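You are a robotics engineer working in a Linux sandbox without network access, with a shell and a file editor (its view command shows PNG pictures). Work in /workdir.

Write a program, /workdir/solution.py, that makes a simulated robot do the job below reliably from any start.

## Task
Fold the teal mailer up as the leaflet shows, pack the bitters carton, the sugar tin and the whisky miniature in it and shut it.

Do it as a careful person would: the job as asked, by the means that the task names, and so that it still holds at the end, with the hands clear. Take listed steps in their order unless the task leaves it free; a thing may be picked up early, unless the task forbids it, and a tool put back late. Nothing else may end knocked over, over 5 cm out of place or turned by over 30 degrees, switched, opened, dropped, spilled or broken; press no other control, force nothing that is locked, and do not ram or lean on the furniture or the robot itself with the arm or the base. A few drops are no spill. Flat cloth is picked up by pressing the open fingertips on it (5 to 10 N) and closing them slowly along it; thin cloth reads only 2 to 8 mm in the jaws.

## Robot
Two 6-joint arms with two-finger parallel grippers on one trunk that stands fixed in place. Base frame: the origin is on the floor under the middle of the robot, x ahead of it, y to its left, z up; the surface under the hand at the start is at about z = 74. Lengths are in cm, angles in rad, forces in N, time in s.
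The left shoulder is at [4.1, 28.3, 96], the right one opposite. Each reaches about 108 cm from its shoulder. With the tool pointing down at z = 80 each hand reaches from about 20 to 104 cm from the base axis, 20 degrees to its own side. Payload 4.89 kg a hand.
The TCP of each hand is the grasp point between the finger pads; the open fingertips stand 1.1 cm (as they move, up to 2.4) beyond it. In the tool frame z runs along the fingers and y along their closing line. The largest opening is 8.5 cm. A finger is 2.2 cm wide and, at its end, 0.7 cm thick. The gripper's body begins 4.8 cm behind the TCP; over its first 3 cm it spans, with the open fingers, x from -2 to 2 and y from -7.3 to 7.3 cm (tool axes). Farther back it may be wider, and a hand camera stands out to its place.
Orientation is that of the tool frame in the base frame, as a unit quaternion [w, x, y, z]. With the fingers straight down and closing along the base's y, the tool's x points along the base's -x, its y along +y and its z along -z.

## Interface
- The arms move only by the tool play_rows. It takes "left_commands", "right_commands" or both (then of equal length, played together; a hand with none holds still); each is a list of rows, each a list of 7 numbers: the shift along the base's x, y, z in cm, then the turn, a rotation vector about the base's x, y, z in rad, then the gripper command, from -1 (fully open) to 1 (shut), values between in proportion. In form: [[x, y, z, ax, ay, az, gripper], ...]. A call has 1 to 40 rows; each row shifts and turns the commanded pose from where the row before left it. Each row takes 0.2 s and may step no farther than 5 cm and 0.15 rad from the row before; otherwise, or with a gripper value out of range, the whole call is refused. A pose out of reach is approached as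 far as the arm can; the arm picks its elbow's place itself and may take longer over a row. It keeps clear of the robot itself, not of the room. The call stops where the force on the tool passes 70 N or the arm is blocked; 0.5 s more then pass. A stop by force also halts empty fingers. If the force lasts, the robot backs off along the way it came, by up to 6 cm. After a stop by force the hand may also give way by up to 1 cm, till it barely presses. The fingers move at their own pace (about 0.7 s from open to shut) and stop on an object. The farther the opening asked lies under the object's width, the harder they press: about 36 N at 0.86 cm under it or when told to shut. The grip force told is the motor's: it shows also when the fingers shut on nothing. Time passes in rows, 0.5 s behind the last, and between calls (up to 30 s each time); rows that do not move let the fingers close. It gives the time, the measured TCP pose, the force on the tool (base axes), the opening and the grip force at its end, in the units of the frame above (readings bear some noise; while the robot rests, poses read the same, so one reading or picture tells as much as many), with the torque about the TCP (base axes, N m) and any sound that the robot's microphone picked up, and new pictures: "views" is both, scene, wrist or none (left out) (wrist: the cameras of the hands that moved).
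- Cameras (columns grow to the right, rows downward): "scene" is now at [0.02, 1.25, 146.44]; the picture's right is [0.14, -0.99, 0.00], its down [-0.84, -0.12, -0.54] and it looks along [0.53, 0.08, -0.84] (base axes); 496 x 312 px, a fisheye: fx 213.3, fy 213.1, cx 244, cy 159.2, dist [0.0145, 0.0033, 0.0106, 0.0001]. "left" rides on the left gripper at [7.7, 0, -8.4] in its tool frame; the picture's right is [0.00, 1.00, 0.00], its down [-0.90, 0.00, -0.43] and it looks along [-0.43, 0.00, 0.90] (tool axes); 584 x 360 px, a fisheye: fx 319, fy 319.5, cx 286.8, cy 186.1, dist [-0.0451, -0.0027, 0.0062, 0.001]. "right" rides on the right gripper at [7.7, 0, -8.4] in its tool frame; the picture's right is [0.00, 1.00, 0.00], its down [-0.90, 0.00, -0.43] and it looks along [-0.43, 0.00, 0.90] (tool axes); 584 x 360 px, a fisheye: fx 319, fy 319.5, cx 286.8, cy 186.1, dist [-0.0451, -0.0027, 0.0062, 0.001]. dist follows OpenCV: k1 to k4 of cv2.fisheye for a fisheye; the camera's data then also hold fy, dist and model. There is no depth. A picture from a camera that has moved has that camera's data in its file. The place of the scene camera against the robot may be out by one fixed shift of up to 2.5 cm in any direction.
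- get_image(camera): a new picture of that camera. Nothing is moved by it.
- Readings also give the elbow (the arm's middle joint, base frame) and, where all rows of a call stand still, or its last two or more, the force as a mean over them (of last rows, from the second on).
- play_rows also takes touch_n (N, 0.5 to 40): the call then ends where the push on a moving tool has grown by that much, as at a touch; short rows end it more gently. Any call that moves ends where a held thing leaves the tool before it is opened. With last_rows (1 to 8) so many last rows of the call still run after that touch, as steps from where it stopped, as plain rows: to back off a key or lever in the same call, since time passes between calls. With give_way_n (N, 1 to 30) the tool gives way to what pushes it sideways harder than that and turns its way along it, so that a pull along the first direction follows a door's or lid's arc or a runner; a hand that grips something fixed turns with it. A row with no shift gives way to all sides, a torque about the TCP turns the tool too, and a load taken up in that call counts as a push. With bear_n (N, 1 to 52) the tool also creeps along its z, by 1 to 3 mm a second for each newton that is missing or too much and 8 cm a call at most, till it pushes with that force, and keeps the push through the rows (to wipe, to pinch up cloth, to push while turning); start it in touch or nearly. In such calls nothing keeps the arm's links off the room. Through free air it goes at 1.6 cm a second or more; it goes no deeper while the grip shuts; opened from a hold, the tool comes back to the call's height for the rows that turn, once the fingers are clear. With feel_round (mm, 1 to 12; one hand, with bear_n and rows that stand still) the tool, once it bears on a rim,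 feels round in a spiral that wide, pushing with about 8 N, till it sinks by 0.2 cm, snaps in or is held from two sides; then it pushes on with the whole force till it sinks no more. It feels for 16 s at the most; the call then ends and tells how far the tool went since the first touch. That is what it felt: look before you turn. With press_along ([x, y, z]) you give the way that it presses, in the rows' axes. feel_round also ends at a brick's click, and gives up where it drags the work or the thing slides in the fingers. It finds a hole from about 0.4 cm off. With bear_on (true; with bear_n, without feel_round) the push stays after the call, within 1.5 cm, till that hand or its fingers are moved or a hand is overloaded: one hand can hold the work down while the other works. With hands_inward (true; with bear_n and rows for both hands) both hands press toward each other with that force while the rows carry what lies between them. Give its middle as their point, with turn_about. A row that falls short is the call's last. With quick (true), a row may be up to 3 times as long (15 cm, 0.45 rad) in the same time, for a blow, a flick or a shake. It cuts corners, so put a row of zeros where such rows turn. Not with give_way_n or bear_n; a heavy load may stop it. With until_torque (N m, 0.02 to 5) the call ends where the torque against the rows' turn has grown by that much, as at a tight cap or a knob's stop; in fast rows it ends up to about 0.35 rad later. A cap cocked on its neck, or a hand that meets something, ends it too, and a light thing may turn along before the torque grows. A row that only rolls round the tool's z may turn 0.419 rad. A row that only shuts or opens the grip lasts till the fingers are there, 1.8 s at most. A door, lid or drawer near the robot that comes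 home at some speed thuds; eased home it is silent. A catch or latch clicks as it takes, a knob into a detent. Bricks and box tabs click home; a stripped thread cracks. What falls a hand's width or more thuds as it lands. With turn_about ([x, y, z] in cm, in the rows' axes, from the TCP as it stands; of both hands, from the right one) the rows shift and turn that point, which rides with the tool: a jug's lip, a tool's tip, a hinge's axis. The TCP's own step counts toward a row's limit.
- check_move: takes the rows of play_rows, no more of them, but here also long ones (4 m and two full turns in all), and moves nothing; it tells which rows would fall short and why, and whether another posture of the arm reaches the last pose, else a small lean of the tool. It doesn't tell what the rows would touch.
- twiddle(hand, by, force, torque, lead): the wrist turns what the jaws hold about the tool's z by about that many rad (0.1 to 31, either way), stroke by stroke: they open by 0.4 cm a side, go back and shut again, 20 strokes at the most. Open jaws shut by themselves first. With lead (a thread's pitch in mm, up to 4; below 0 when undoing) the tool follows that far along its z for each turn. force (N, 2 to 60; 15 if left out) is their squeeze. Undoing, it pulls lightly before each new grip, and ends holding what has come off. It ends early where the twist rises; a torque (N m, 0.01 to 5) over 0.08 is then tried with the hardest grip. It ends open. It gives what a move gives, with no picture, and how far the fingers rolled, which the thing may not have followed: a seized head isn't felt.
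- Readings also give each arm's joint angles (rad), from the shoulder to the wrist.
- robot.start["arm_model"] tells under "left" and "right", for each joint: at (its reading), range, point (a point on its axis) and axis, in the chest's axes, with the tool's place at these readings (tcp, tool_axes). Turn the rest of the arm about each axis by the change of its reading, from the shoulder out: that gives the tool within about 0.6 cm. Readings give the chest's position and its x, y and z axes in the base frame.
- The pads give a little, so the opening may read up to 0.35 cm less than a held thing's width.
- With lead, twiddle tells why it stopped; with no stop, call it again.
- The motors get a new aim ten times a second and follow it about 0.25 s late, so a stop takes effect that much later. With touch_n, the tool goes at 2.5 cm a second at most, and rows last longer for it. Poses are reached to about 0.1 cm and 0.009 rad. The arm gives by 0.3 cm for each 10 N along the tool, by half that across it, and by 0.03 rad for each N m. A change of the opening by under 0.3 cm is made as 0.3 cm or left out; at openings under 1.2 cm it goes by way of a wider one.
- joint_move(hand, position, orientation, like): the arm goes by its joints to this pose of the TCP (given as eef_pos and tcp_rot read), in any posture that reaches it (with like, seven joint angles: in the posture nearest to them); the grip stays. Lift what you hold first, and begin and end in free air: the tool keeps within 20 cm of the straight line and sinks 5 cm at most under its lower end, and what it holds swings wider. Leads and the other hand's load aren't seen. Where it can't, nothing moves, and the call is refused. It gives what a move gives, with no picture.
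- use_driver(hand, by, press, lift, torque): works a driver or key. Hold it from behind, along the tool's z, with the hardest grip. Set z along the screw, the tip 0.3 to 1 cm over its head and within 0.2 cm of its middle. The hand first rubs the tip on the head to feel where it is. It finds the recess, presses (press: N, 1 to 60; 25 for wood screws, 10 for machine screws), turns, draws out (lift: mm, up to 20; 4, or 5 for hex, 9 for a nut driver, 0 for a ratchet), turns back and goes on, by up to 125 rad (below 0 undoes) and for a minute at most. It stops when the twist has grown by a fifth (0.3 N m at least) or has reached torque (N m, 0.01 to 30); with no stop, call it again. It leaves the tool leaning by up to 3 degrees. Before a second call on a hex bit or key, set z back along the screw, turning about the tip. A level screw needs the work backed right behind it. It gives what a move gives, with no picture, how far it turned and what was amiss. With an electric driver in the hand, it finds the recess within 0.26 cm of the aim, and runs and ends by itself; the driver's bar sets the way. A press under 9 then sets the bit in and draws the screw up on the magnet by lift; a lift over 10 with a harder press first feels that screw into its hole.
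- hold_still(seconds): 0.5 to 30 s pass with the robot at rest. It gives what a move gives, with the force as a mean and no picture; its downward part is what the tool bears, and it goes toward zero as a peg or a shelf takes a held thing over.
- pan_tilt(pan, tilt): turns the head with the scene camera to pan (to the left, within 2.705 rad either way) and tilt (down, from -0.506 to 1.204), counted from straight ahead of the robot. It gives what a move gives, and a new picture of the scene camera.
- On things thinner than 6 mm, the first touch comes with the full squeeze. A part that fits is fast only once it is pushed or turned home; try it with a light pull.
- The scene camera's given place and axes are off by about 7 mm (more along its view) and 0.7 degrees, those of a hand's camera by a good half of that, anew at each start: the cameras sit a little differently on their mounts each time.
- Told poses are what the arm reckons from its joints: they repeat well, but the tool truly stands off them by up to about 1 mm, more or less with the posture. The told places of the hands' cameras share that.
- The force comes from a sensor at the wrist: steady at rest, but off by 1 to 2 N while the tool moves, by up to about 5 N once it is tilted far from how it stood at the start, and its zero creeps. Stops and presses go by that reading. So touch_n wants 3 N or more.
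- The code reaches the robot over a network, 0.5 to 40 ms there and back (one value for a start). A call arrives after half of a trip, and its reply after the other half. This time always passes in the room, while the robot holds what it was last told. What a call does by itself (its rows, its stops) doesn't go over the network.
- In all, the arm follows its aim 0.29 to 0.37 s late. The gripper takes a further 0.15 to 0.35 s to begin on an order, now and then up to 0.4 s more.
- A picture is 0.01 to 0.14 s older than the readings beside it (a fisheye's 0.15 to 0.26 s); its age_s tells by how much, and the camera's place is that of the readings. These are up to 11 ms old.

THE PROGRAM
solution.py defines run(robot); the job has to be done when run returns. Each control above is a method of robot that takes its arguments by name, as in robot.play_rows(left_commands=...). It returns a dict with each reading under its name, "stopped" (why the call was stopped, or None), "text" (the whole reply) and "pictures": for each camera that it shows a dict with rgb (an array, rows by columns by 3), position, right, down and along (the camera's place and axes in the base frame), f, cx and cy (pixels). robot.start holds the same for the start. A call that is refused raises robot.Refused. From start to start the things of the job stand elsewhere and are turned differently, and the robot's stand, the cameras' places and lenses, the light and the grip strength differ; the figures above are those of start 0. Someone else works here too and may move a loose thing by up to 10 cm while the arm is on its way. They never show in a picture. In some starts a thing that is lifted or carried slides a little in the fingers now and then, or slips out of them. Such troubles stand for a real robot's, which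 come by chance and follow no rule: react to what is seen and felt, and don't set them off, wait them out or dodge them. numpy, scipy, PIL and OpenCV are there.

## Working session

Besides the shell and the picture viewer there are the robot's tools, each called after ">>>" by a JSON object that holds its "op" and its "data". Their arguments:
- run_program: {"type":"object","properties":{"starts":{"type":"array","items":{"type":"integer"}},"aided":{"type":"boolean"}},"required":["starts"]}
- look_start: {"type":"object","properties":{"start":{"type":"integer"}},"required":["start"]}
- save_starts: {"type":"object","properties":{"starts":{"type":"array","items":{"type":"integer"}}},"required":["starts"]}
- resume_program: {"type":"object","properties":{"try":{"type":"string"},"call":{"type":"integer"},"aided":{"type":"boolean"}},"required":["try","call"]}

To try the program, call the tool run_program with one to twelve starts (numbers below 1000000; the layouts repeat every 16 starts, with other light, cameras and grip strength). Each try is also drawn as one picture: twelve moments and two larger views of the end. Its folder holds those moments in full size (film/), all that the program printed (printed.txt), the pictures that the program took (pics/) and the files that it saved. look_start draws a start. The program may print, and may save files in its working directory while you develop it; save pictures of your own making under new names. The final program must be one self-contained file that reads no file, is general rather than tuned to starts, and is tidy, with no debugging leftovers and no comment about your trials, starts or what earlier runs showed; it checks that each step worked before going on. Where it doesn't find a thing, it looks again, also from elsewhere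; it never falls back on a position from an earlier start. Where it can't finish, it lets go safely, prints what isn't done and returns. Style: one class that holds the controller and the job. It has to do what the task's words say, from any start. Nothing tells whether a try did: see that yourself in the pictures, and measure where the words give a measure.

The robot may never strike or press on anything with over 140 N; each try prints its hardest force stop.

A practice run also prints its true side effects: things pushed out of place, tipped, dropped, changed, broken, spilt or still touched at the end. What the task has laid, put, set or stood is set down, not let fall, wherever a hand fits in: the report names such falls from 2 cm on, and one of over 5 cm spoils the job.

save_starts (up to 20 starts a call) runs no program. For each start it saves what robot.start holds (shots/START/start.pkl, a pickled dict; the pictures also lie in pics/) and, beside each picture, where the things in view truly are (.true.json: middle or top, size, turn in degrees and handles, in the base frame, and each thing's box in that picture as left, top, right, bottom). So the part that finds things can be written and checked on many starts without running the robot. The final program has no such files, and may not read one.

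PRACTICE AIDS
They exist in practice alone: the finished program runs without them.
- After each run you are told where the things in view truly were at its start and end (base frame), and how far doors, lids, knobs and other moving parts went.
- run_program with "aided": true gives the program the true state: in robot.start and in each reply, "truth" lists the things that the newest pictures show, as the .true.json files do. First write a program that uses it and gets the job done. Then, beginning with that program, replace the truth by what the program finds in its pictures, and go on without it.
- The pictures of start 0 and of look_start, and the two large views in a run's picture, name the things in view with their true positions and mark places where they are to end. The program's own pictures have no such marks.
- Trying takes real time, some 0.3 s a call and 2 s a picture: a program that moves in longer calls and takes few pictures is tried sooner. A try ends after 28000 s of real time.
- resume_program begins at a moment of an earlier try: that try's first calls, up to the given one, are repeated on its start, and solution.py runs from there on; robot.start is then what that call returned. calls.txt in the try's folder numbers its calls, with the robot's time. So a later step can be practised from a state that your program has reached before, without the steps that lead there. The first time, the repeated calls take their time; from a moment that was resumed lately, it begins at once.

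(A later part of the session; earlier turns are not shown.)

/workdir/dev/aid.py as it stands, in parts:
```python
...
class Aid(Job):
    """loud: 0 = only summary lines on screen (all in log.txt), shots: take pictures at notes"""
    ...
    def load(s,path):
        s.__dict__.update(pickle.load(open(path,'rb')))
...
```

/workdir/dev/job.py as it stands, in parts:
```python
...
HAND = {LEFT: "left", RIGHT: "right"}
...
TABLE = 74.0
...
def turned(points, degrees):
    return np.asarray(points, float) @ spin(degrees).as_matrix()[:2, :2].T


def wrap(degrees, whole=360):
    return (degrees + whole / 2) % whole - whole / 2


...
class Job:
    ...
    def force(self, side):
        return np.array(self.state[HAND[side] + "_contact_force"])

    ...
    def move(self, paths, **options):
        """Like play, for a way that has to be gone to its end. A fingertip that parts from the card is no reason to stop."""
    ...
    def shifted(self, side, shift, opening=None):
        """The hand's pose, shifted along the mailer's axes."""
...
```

>>> {"op": "run_program", "data": {"starts": [2], "aided": true}}

```text
start 2: the program ran to its end; ended at 223 s after 119 calls; force stops 0; side effects: none; picture: runs/037_start2/film.png
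truly, at the start (base frame, cm): teal mailer middle [77.2, -2.3, 74.1], turned -23.0 degrees; bitters carton middle [67.3, -33.2, 74.9], turned 158.0 degrees; teal mailer inside top [77.4, -1.9, 74.3], turned -23.0 degrees; sugar tin middle [66.2, -21.1, 74.9], turned 107.0 degrees; whisky miniature middle [73.9, 34.9, 75.0], turned 73.0 degrees; teal mailer left back ear middle [70.0, 10.2, 74.1], turned to 0.0 degrees (shut 90.0, open 0.0); teal mailer left lid wing middle [74.3, 18.1, 74.1], turned to 0.0 degrees (shut 90.0, open 0.0); teal mailer left inner wall middle [59.0, 5.3, 74.1], turned to -0.0 degrees (shut 90.0, open 0.0); teal mailer left wall top middle [62.3, 4.0, 74.1], turned to -0.0 degrees (shut 90.0, open 0.0); teal mailer left outer wall middle [65.6, 2.6, 74.1], turned to -0.0 degrees (shut 90.0, open 0.0); teal mailer left front ear middle [63.2, -5.9, 74.1], turned to -0.0 degrees (shut 90.0, open 0.0); teal mailer lid middle [84.0, 14.0, 74.1], turned to -0.0 degrees (shut 90.0, open 0.0); teal mailer back wall middle [80.7, 5.9, 74.1], turned to -0.0 degrees (shut 90.0, open 0.0); teal mailer front wall middle [73.8, -10.5, 74.1], turned to 0.0 degrees (shut 90.0, open 0.0); teal mailer tuck flap middle [87.3, 21.7, 74.1], turned to -0.0 degrees (shut 90.0, open 0.0); teal mailer right lid wing middle [93.8, 9.9, 74.1], turned to 0.0 degrees (shut 90.0, open 0.0)
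truly, at the end (base frame, cm): teal mailer middle [61.0, 0.2, 74.1], turned -90.0 degrees; bitters carton middle [67.3, -33.2, 74.9], turned 158.0 degrees; teal mailer inside top [61.4, 0.2, 74.3], turned -90.0 degrees; sugar tin middle [80.9, -36.0, 74.9], turned 107.0 degrees; whisky miniature middle [73.9, 34.9, 75.0], turned 73.0 degrees; teal mailer left lid wing middle [69.8, 10.8, 85.7], turned to 1.2 degrees (shut 90.0, open 0.0); teal mailer right lid wing middle [69.9, -10.4, 85.7], turned to 0.2 degrees (shut 90.0, open 0.0); teal mailer left front ear middle [54.7, 11.6, 77.2], turned to -7.3 degrees (shut 90.0, open 0.0); teal mailer right front ear middle [54.8, -11.3, 77.2], turned to -7.3 degrees (shut 90.0, open 0.0); teal mailer tuck flap middle [72.1, 0.2, 93.8], turned to 0.5 degrees (shut 90.0, open 0.0); teal mailer lid middle [69.9, 0.2, 85.7], turned to 0.3 degrees (shut 90.0, open 0.0); teal mailer left back ear middle [67.5, 11.7, 77.1], turned to -0.3 degrees (shut 90.0, open 0.0); teal mailer right back ear middle [67.5, -11.3, 77.1], turned to -0.7 degrees (shut 90.0, open 0.0); teal mailer right wall top middle [61.0, -16.0, 74.2], turned to -0.2 degrees (shut 90.0, open 0.0); teal mailer left outer wall middle [61.0, 12.8, 74.2], turned to 0.0 degrees (shut 90.0, open 0.0); teal mailer right outer wall middle [61.0, -12.4, 74.2], turned to 0.0 degrees (shut 90.0, open 0.0)
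truly, parts that move: teal mailer left back ear turns from 90 (shut) to 0 (open) degrees: 0 at the start, -4.8 to 0.8 on the way, -0.3 at the end; teal mailer left lid wing turns from 90 (shut) to 0 (open) degrees: 0 at the start, 0 to 1.5 on the way, 1.2 at the end; teal mailer left inner wall turns from 90 (shut) to 0 (open) degrees: -0 at the start, -0 to 0.3 on the way, 0.1 at the end; teal mailer left wall top turns from 90 (shut) to 0 (open) degrees: -0 at the start, -0.3 to 0.5 on the way, -0.1 at the end; teal mailer left outer wall turns from 90 (shut) to 0 (open) degrees: -0 at the start, -0 to 0.5 on the way, 0 at the end; teal mailer left front ear turns from 90 (shut) to 0 (open) degrees: -0 at the start, -18.9 to 0.3 on the way, -7.3 at the end; teal mailer lid turns from 90 (shut) to 0 (open) degrees: -0 at the start, -0 to 8.5 on the way, 0.3 at the end; teal mailer back wall turns from 90 (shut) to 0 (open) degrees: -0 at the start, -0.5 to 137.3 on the way, 74.3 at the end
0. 0.1 -0. ] whi-[0.8 0.1] bit-[0.9 0. ]
[68] slid:
[72] ! stopped in row 2 (left hand): the held thing left the tool; the commanded pose is now the measured one
[77] seen True 0.91 [ 66.29 -0.16 -89.33] | true-[0. 0.1 0.3] whi-[0.8 0.1] bit-[0.9 0. ]
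[77] slid:
[79] tipped: l[-12.14 26.16 5.96]F[1. 1. 3.]w8.5 r[ 2.5 -10.03 0.12]F[-1. -1. 4.]w8.5 true-[-0.2 0.1 0.3] t11 F=-4 whi-[0.8 0.1] bit-[0.9 0. ]
[80] under: l[-3.76 26.19 5.96]F[1. 1. 2.]w8.5 r[ 2.5 -10.04 0.12]F[-1. -1. 4.]w8.5 true-[-0.2 0.1 0.3] t11 F=-4 whi-[0.8 0.1] bit-[0.9 0. ]
[81] resting: l[-3.75 26.18 5.94]F[1. 1. 2.]w8.5 r[ 2.5 -3.26 1.91]F[-0. -3. 0.]w8.5 true-[-0.1 0.1 0.3] t6 whi-[0.8 0.1] bit-[0.9 0. ]
[83] held: l[-3.75 26.14 5.98]F[1. 0. 1.]w8.5 r[ 2.49 -3.22 0.99]F[ 2. -3. 24.]w8.5 true-[-0.1 -0. 0.3] B=8 Lid=5 whi-[0.8 0.1] bit-[0.9 0. ]
[85] over: l[-5.94 -8.14 15.31]F[1. 0. 4.]w3.0 r[ 2.5 -3.17 0.98]F[ 2. -2. 26.]w8.5 true-[ 0. -0. -0.7] B=124 Lid=8 whi-[0.8 0.1] bit-[0.9 0. ]
[87] back: r[ 2.5 -3.17 0.98]F[ 2. -2. 26.]w8.5 true-[ 0. -0. -0.7] B=65 whi-[0.8 0.1] bit-[0.9 0. ]
[91] 143: l[-7.13 2.95 4.24]F[-0. 2. 5.]w0.0 r[18.02 -0.03 0.39]F[-0. -7. 30.]w8.5 true-[-1.3 -1.8 -1.7] B=128 whi-[0.8 0.1] bit-[0.9 0. ]
[92] over: l[-7.11 2. 3.67]F[-0. 3. 5.]w0.0 r[18.03 -0.04 0.38]F[-0. -7. 30.]w8.5 true-[-1.5 -1.8 -0.7] B=137 LBe=-5 RBe=-5 whi-[0.8 0.1] bit-[0.9 0. ]
[93] crept: l[-7.08 1.94 3.66]F[-0. 3. 6.]w0.0 r[18.02 -0.05 0.38]F[-0. -7. 30.]w8.5 true-[-1.5 -1.8 -0.7] B=137 LBe=-4 RBe=-4 whi-[0.8 0.1] bit-[0.9 0. ]
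[95] back: l[-19.84 9.14 5. ]F[ 2. -0. 4.]w0.0 r[20.03 0.03 7.23]F[-1. -1. -1.]w8.5 true-[-1.5 -1.9 -0.7] B=78 whi-[0.8 0.1] bit-[0.9 0. ]
[99] seen True 0.87 [ 64.75 -2.17 -89.61] B:78 | true-[ 0. 0.1 -0.4] whi-[0.8 0.1] bit-[0.9 0. ]
[99] == fold_back_wall() True t=175 real 223
[103] ! stopped in row 2 (left hand): the held thing left the tool; the commanded pose is now the measured one
[108] seen True 0.84 [ 60.86 0.06 -89.65] B:74 | true-[ 0. 0. -0.3] whi-[0.8 0.1] bit-[0.9 0. ]
[108] slid:
[112] over: l[-4.92 -2.67 2.62]F[-1. -6. 8.]w0.0 r[3.45 2.16 0.35]F[ 2. -4. 25.]w8.5 true-[ 0.1 0.1 -0.3] F=143 B=74 LFe=-16 RFe=-16 whi-[0.8 0.1] bit-[0.9 0. ]
[115] back: r[10.06 -2.03 14.8 ]F[-0. 0. -1.]w8.5 true-[ 0.1 0.1 -0.3] F=85 B=74 LFe=-7 RFe=-7 whi-[0.8 0.1] bit-[0.9 0. ]
[119] seen True 0.83 [ 61.01 0.09 -90.01] F:85 B:75 | true-[-0. 0.1 0. ] LFe=-7 RFe=-7 whi-[0.8 0.1] bit-[0.9 0. ]
[119] == fold_front_wall() True t=223 real 88
The mailer is folded, packed and shut.
```

```bash
cd /workdir; ls runs/037_start2; cut -c1-200 runs/037_start2/printed.txt | head -26; cut -c1-150 runs/037_start2/calls.txt | awk 'NR<=62 && /play_rows/' | head -40 | cut -c1-110
```

```text
calls.txt
film
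film.png
log.txt
pics
printed.txt
solution.py
state119.pkl
state16.pkl
state32.pkl
state99.pkl
[16] survey 0.93 edge 58.2 [ 77.19 -2.4 -22.9 ] true-[ 0. 0.1 -0.1] whi-[0.8 0.1] bit-[0.9 0. ] sug-[-0.2 0.1]
[16] == survey() True t=12 real 29
[18] hover sugar tin [ 66.27 -21.03 -8. ] 1.01: r[ -0.34 -20.61 9.92]F[-1. -0. 0.]w7.7 true-[ 0. 0.1 -0.1] whi-[0.8 0.1] bit-[0.9 0. ] sug-[-0.2 0.1]
[20] low [ 66.19 -21.03 -8. ] 1.01: r[ -2.81 -21.41 3.15]F[-0. -1. 0.]w7.7 true-[ 0. 0.1 -0.1] whi-[0.8 0.1] bit-[0.9 0. ]
[32] seen True 0.96 [ 77.22 -2.41 -22.9 ] | true-[-0. 0.1 -0.1] whi-[0.8 0.1] bit-[0.9 0. ]
[32] == make_room() True t=35 real 32
[36] ! stopped in row 2 (right hand): the held thing left the tool; the commanded pose is now the measured one
[41] seen True 0.95 [ 74.98 -1.55 -33.79] | true-[ 0. 0. -0.2] whi-[0.8 0.1] bit-[0.9 0. ]
[41] slid:
[45] ! stopped in row 2 (right hand): the held thing left the tool; the commanded pose is now the measured one
[50] seen True 0.93 [ 73.79 -0.83 -39.65] | true-[ 0. 0. -0.3] whi-[0.8 0.1] bit-[0.9 0. ]
[50] slid:
[54] ! stopped in row 2 (right hand): the held thing left the tool; the commanded pose is now the measured one
[59] seen True 0.93 [ 73.38 -0.39 -42.94] | true-[ 0. 0.1 -0.1] whi-[0.8 0.1] bit-[0.9 0. ]
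[59] slid:
[63] ! stopped in row 2 (left hand): the held thing left the tool; the commanded pose is now the measured one
[68] seen True 0.93 [ 67.51 -0.8 -81.99] | true-[-0. 0.1 -0. ] whi-[0.8 0.1] bit-[0.9 0. ]
[68] slid:
[72] ! stopped in row 2 (left hand): the held thing left the tool; the commanded pose is now the measured one
[77] seen True 0.91 [ 66.29 -0.16 -89.33] | true-[0. 0.1 0.3] whi-[0.8 0.1] bit-[0.9 0. ]
[77] slid:
[79] tipped: l[-12.14 26.16 5.96]F[1. 1. 3.]w8.5 r[ 2.5 -10.03 0.12]F[-1. -1. 4.]w8.5 true-[-0.2 0.1 0.3] t11 F=-4 whi-[0.8 0.1] bit-[0.9 0. ]
[80] under: l[-3.76 26.19 5.96]F[1. 1. 2.]w8.5 r[ 2.5 -10.04 0.12]F[-1. -1. 4.]w8.5 true-[-0.2 0.1 0.3] t11 F=-4 whi-[0.8 0.1] bit-[0.9 0. ]
[81] resting: l[-3.75 26.18 5.94]F[1. 1. 2.]w8.5 r[ 2.5 -3.26 1.91]F[-0. -3. 0.]w8.5 true-[-0.1 0.1 0.3] t6 whi-[0.8 0.1] bit-[0.9 0. ]
[83] held: l[-3.75 26.14 5.98]F[1. 0. 1.]w8.5 r[ 2.49 -3.22 0.99]F[ 2. -3. 24.]w8.5 true-[-0.1 -0. 0.3] B=8 Lid=5 whi-[0.8 0.1] bit-[0.9 0. ]
[85] over: l[-5.94 -8.14 15.31]F[1. 0. 4.]w3.0 r[ 2.5 -3.17 0.98]F[ 2. -2. 26.]w8.5 true-[ 0. -0. -0.7] B=124 Lid=8 whi-[0.8 0.1] bit-[0.9 0. ]
1 2.3 s play_rows
5 6.2 s play_rows
9 8.4 s play_rows
13 12.1 s play_rows
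17 17.0 s play_rows
19 18.7 s play_rows
21 20.4 s play_rows
22 22.1 s play_rows
23 23.4 s play_rows
24 24.4 s play_rows
25 26.7 s play_rows
26 28.6 s play_rows
27 29.7 s play_rows
28 31.4 s play_rows
29 35.4 s play_rows
33 40.0 s play_rows
34 41.9 s play_rows
35 43.8 s play_rows
36 44.9 s play_rows
37 45.7 s play_rows
38 51.0 s play_rows
42 55.9 s play_rows
43 57.7 s play_rows
44 59.6 s play_rows
45 60.6 s play_rows
46 61.5 s play_rows
47 66.8 s play_rows
51 71.8 s play_rows
52 73.7 s play_rows
53 75.6 s play_rows
54 76.5 s play_rows
55 77.6 s play_rows
56 82.9 s play_rows
60 88.1 s play_rows
61 90.0 s play_rows
62 93.1 s play_rows
```

```bash
cd /workdir; cat > solution.py <<'E'
import sys; sys.path.insert(0,'/workdir/dev')
from aid import *
def run(robot):
    j=Aid(robot); j.load('/workdir/runs/037_start2/state32.pkl'); j.loud=False
    def drag(points,opening,roll0,n,turn,shift=(0,0),step=2):
        start=j.box.copy();end=start+[*shift,turn];points=np.array(points,float)
        points=dict(zip(HAND,points[np.argsort(-turned(points,start[2])[:,1])]))
        roll=wrap(start[2]+roll0,180)
        def P(side,share,z):
            place=start+share*(end-start)
            return np.array([*(place[:2]+turned(points[side],place[2])),z,0,0,roll+place[2]-start[2],opening])
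        j.move({s:[P(s,0,TABLE+z) for z in (5,.7)] for s in HAND})
        j.move({s:[P(s,0,TABLE+.2)] for s in HAND},step=.3,wait=4,bear_n=n,press_along=[0,0,-1])
        f0=[round(j.force(s)[2]) for s in HAND]
        j.move({s:[P(s,t,j.aim[s][2]) for t in np.linspace(0,1,7)[1:]] for s in HAND},step=step,bear_n=n,press_along=[0,0,-1])
        f1=[round(j.force(s)[2]) for s in HAND]
        j.move({s:[j.shifted(s,[0,0,8])] for s in HAND})
        m=[t for t in robot.get_image(camera='scene')['truth'] if t['name']=='teal mailer']
        m=m[0] if m else [t for t in robot.get_image(camera='left')['truth'] if t['name']=='teal mailer'][0]
        j.box=np.array([*m['centre'][:2],m['yaw']])
        print(opening,roll0,n,step,f0,f1,'asked',end-start,'got',j.box-start)
    B=[[0,-5.5],[0,19.5]]
    drag(B,8.5,0,34,-22,(-4,0))
    drag([[0,-3],[0,20]],0,0,20,22,(-3,0))
    drag([[0,-2],[0,19]],8.5,90,20,-22,(-2,0))
    drag([[0,-3],[0,20]],3,0,20,22)
    drag(B,8.5,0,20,-22,step=.4)
    drag([[0,-3],[0,20]],0,0,32,22)
E
```

```text
(no output)
```

>>> {"op": "resume_program", "data": {"try": "037_start2", "call": 32, "aided": true}}

```text
start 2: the program crashed; ended at 44 s after 3 calls; force stops 1, the hardest at 70 N; side effects: wj gift is still touched; wj gift front is still touched; wj gift lid is still touched; picture: runs/038_start2/film.png
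truly, at the start (base frame, cm): teal mailer middle [77.2, -2.3, 74.1], turned -23.0 degrees; bitters carton middle [67.3, -33.2, 74.9], turned 158.0 degrees; teal mailer inside top [77.4, -1.9, 74.3], turned -23.0 degrees; sugar tin middle [66.2, -21.1, 74.9], turned 107.0 degrees; whisky miniature middle [73.9, 34.9, 75.0], turned 73.0 degrees; teal mailer left back ear middle [70.0, 10.2, 74.1], turned to 0.0 degrees (shut 90.0, open 0.0); teal mailer left lid wing middle [74.3, 18.1, 74.1], turned to 0.0 degrees (shut 90.0, open 0.0); teal mailer left inner wall middle [59.0, 5.3, 74.1], turned to -0.0 degrees (shut 90.0, open 0.0); teal mailer left wall top middle [62.3, 4.0, 74.1], turned to -0.0 degrees (shut 90.0, open 0.0); teal mailer left outer wall middle [65.6, 2.6, 74.1], turned to -0.0 degrees (shut 90.0, open 0.0); teal mailer left front ear middle [63.2, -5.9, 74.1], turned to -0.0 degrees (shut 90.0, open 0.0); teal mailer lid middle [84.0, 14.0, 74.1], turned to -0.0 degrees (shut 90.0, open 0.0); teal mailer back wall middle [80.7, 5.9, 74.1], turned to -0.0 degrees (shut 90.0, open 0.0); teal mailer front wall middle [73.8, -10.5, 74.1], turned to 0.0 degrees (shut 90.0, open 0.0); teal mailer tuck flap middle [87.3, 21.7, 74.1], turned to -0.0 degrees (shut 90.0, open 0.0); teal mailer right lid wing middle [93.8, 9.9, 74.1], turned to 0.0 degrees (shut 90.0, open 0.0)
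truly, at the end (base frame, cm): teal mailer middle [75.5, -2.5, 74.2], turned -34.0 degrees; bitters carton middle [67.3, -33.2, 74.9], turned 158.0 degrees; teal mailer inside top [75.8, -2.2, 74.3], turned -34.0 degrees; sugar tin middle [80.9, -36.0, 74.9], turned 107.0 degrees; whisky miniature middle [73.9, 34.9, 75.0], turned 73.0 degrees; teal mailer lid middle [85.5, 12.0, 74.1], turned to 0.0 degrees (shut 90.0, open 0.0); teal mailer front wall middle [70.5, -9.9, 74.1], turned to 0.0 degrees (shut 90.0, open 0.0); teal mailer tuck flap middle [90.2, 18.9, 74.2], turned to 0.4 degrees (shut 90.0, open 0.0); teal mailer right lid wing middle [94.3, 6.1, 74.2], turned to 0.6 degrees (shut 90.0, open 0.0); teal mailer back wall middle [80.6, 4.8, 74.1], turned to -0.0 degrees (shut 90.0, open 0.0); teal mailer left front ear middle [61.1, -3.3, 74.2], turned to 1.3 degrees (shut 90.0, open 0.0); teal mailer left lid wing middle [76.7, 18.0, 74.2], turned to 1.4 degrees (shut 90.0, open 0.0); teal mailer left outer wall middle [65.1, 4.6, 74.2], turned to 0.2 degrees (shut 90.0, open 0.0); teal mailer right front ear middle [80.1, -16.3, 74.2], turned to 0.1 degrees (shut 90.0, open 0.0); teal mailer right back ear middle [90.0, -1.8, 74.2], turned to 0.2 degrees (shut 90.0, open 0.0); teal mailer right outer wall middle [85.9, -9.6, 74.2], turned to 0.4 degrees (shut 90.0, open 0.0)
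truly, parts that move: teal mailer left back ear turns from 90 (shut) to 0 (open) degrees: 0 at the start, 0 to 0 on the way, 0 at the end; teal mailer left lid wing turns from 90 (shut) to 0 (open) degrees: 0 at the start, 0 to 1.4 on the way, 1.4 at the end; teal mailer left inner wall turns from 90 (shut) to 0 (open) degrees: -0 at the start, -0 to -0 on the way, -0 at the end; teal mailer left wall top turns from 90 (shut) to 0 (open) degrees: -0 at the start, -0 to -0 on the way, -0 at the end; teal mailer left outer wall turns from 90 (shut) to 0 (open) degrees: -0 at the start, -0 to 0.2 on the way, 0.2 at the end; teal mailer left front ear turns from 90 (shut) to 0 (open) degrees: -0 at the start, -0 to 1.3 on the way, 1.3 at the end; teal mailer lid turns from 90 (shut) to 0 (open) degrees: -0 at the start, -0 to -0 on the way, 0 at the end; teal mailer back wall turns from 90 (shut) to 0 (open) degrees: -0 at the start, -0 to -0 on the way, -0 at the end
[3] ! stopped in row 6 (right hand): the force on the tool passed its limit at 70 N (the readings are from after the stop); the commanded pose is now the measured one
Traceback (most recent call last):
  File "solution.py", line 23, in run
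    drag(B,8.5,0,34,-22,(-4,0))
    ~~~~^^^^^^^^^^^^^^^^^^^^^^^
  File "solution.py", line 15, in drag
    j.move({s:[P(s,t,j.aim[s][2]) for t in np.linspace(0,1,7)[1:]] for s in HAND},step=step,bear_n=n,press_along=[0,0,-1])
    ~~~~~~^^^^^^^^^^^^^^^^^^^^^^^^^^^^^^^^^^^^^^^^^^^^^^^^^^^^^^^^^^^^^^^^^^^^^^^^^^^^^^^^^^^^^^^^^^^^^^^^^^^^^^^^^^^^^^^^
  File "/workdir/dev/job.py", line 464, in move
    raise RuntimeError(stopped)
RuntimeError: stopped in row 6 (right hand): the force on the tool passed its limit at 70 N (the readings are from after the stop); the commanded pose is now the measured one
```

```bash
cd /workdir; ls; cat solution.py; cat dev/aid.py
```

```text
dev
pics
runs
shots
solution.py
start0
tmp
import sys; sys.path.insert(0,'/workdir/dev')
from aid import *
def run(robot):
    j=Aid(robot); j.load('/workdir/runs/037_start2/state32.pkl'); j.loud=False
    def drag(points,opening,roll0,n,turn,shift=(0,0),step=2):
        start=j.box.copy();end=start+[*shift,turn];points=np.array(points,float)
        points=dict(zip(HAND,points[np.argsort(-turned(points,start[2])[:,1])]))
        roll=wrap(start[2]+roll0,180)
        def P(side,share,z):
            place=start+share*(end-start)
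            return np.array([*(place[:2]+turned(points[side],place[2])),z,0,0,roll+place[2]-start[2],opening])
        j.move({s:[P(s,0,TABLE+z) for z in (5,.7)] for s in HAND})
        j.move({s:[P(s,0,TABLE+.2)] for s in HAND},step=.3,wait=4,bear_n=n,press_along=[0,0,-1])
        f0=[round(j.force(s)[2]) for s in HAND]
        j.move({s:[P(s,t,j.aim[s][2]) for t in np.linspace(0,1,7)[1:]] for s in HAND},step=step,bear_n=n,press_along=[0,0,-1])
        f1=[round(j.force(s)[2]) for s in HAND]
        j.move({s:[j.shifted(s,[0,0,8])] for s in HAND})
        m=[t for t in robot.get_image(camera='scene')['truth'] if t['name']=='teal mailer']
        m=m[0] if m else [t for t in robot.get_image(camera='left')['truth'] if t['name']=='teal mailer'][0]
        j.box=np.array([*m['centre'][:2],m['yaw']])
        print(opening,roll0,n,step,f0,f1,'asked',end-start,'got',j.box-start)
    B=[[0,-5.5],[0,19.5]]
    drag(B,8.5,0,34,-22,(-4,0))
    drag([[0,-3],[0,20]],0,0,20,22,(-3,0))
    drag([[0,-2],[0,19]],8.5,90,20,-22,(-2,0))
    drag([[0,-3],[0,20]],3,0,20,22)
    drag(B,8.5,0,20,-22,step=.4)
    drag([[0,-3],[0,20]],0,0,32,22)
import sys, time, pickle, numpy as np
from job import *
np.set_printoptions(precision=2,suppress=True,linewidth=200)
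SH={'front wall':'F','back wall':'B','lid':'Lid','tuck flap':'T','left outer wall':'LO','left wall top':'LT','left inner wall':'LI','right outer wall':'RO','right wall top':'RT','right inner wall':'RI','left front ear':'LFe','right front ear':'RFe','left back ear':'LBe','right back ear':'RBe','left lid wing':'LW','right lid wing':'RW'}
KEY={'front':'F','back':'B','lid':'Lid','flap':'T',**{(n,s):'LR'[s>0]+c for s in HAND for n,c in (('outer','O'),('top','T'),('inner','I'),('front ear','Fe'),('back ear','Be'),('wing','W'))}}
class Counter:
    def __init__(s,r,owner): s.r=r;s.n=0;s.start=r.start;s.Refused=r.Refused;s.o=owner
    def __getattr__(s,k):
        f=getattr(s.r,k)
        def g(**kw):
            s.n+=1;out=f(**kw);s.o.take(out)
            extra=[l for l in out.get('text','').split('\n') if any(w in l for w in('sound','heard','short','blocked','reach','passed','near','left the')) and k!='check_move']
            if extra: s.o.say('  ! '+' | '.join(extra)[:160],True)
            return out
        return g
class Aid(Job):
    """loud: 0 = only summary lines on screen (all in log.txt), shots: take pictures at notes"""
    loud=True;shots=()
    def __init__(s,robot):
        s.T={};s.log=open('log.txt','w');s.share=s.score=0
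        super().__init__(Counter(robot,s));s.take(robot.start)
    def take(s,st): s.T.update({t['name']:t for t in st.get('truth') or []}); s.fresh=getattr(s,'fresh',set())|{t['name'] for t in st.get('truth') or []}
    def say(s,t,force=False):
        t=f"[{s.robot.n}] "+' '.join(t.split())
        s.log.write(t+'\n');s.log.flush()
        if s.loud or force: print(t)
    def truth(s):
        out=''
        if 'teal mailer' in s.fresh:
            m=s.T['teal mailer'];d=np.array([*m['centre'][:2],m['yaw']])-s.box;d[2]=wrap(d[2]);out=f"true-{d.round(1)}"+(f" t{m['tilt']}" if m['tilt'] else '')
        out+=' '+' '.join(f"{v}={s.T['teal mailer '+k]['now']:.0f}" for k,v in SH.items() if 'teal mailer '+k in s.fresh and abs(s.T['teal mailer '+k]['now'])>2.5)
        for n in THINGS:
            if n in s.fresh and n in s.things:
                t=s.T[n];p=s.local(np.array(t['centre']))
                if abs(p[0])<9 and abs(p[1])<6 and s.folds['front']: out+=f" {n[:3]}@{p.round(1)}/{wrap(t['yaw']-s.box[2]-90,180):.0f}"+(f"t{t['tilt']}" if t['tilt'] else '')
                elif np.abs(t['centre'][:2]-s.things[n][:2]).max()>.15: out+=f" {n[:3]}-{(t['centre'][:2]-s.things[n][:2]).round(1)}"
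        s.fresh=set();return out
    def note(s,text):
        for c in s.shots: s.robot.get_image(camera=c)
        h=' '.join(f"{HAND[k][0]}{s.local(s.measured(k)).round(2)}F{spin(-s.box[2]).apply(s.force(k)).round()}w{s.opening(k):.1f}" for k in HAND if s.aim[k][2]<TABLE+17.9)
        s.say(f'{text}: {h} {s.truth()}')
    def locate(s,pictures,unsure=()):
        ok=super().locate(pictures,unsure)
        s.say(f"seen {ok} {s.share:.2f} {s.box} "+' '.join(f'{KEY[k]}:{v:.0f}' for k,v in s.folds.items() if abs(v)>2 and abs(v-90)>2)+' | '+s.truth(),not ok)
        return ok
    def attempt(s,stage,arguments):
        t=time.time();ok=super().attempt(stage,arguments)
        s.say(f"== {stage.__name__}{arguments} {ok} t={s.state['time_s']:.0f} real {time.time()-t:.0f}",not ok)
        pickle.dump({k:getattr(s,k) for k in ('aim','mounts','edge','box','folds','things','packed')},open(f'state{s.robot.n}.pkl','wb'))
        return ok
    def survey(s):
        ok=super().survey();s.say(f"survey {s.share:.2f} edge {s.edge:.1f} {s.box} {s.truth()}",True);return ok
    def load(s,path):
        s.__dict__.update(pickle.load(open(path,'rb')))
    def run(s,first,last):
        allst=list(Job.stages(s));s.stages=lambda:allst[first:last];s.work()
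```

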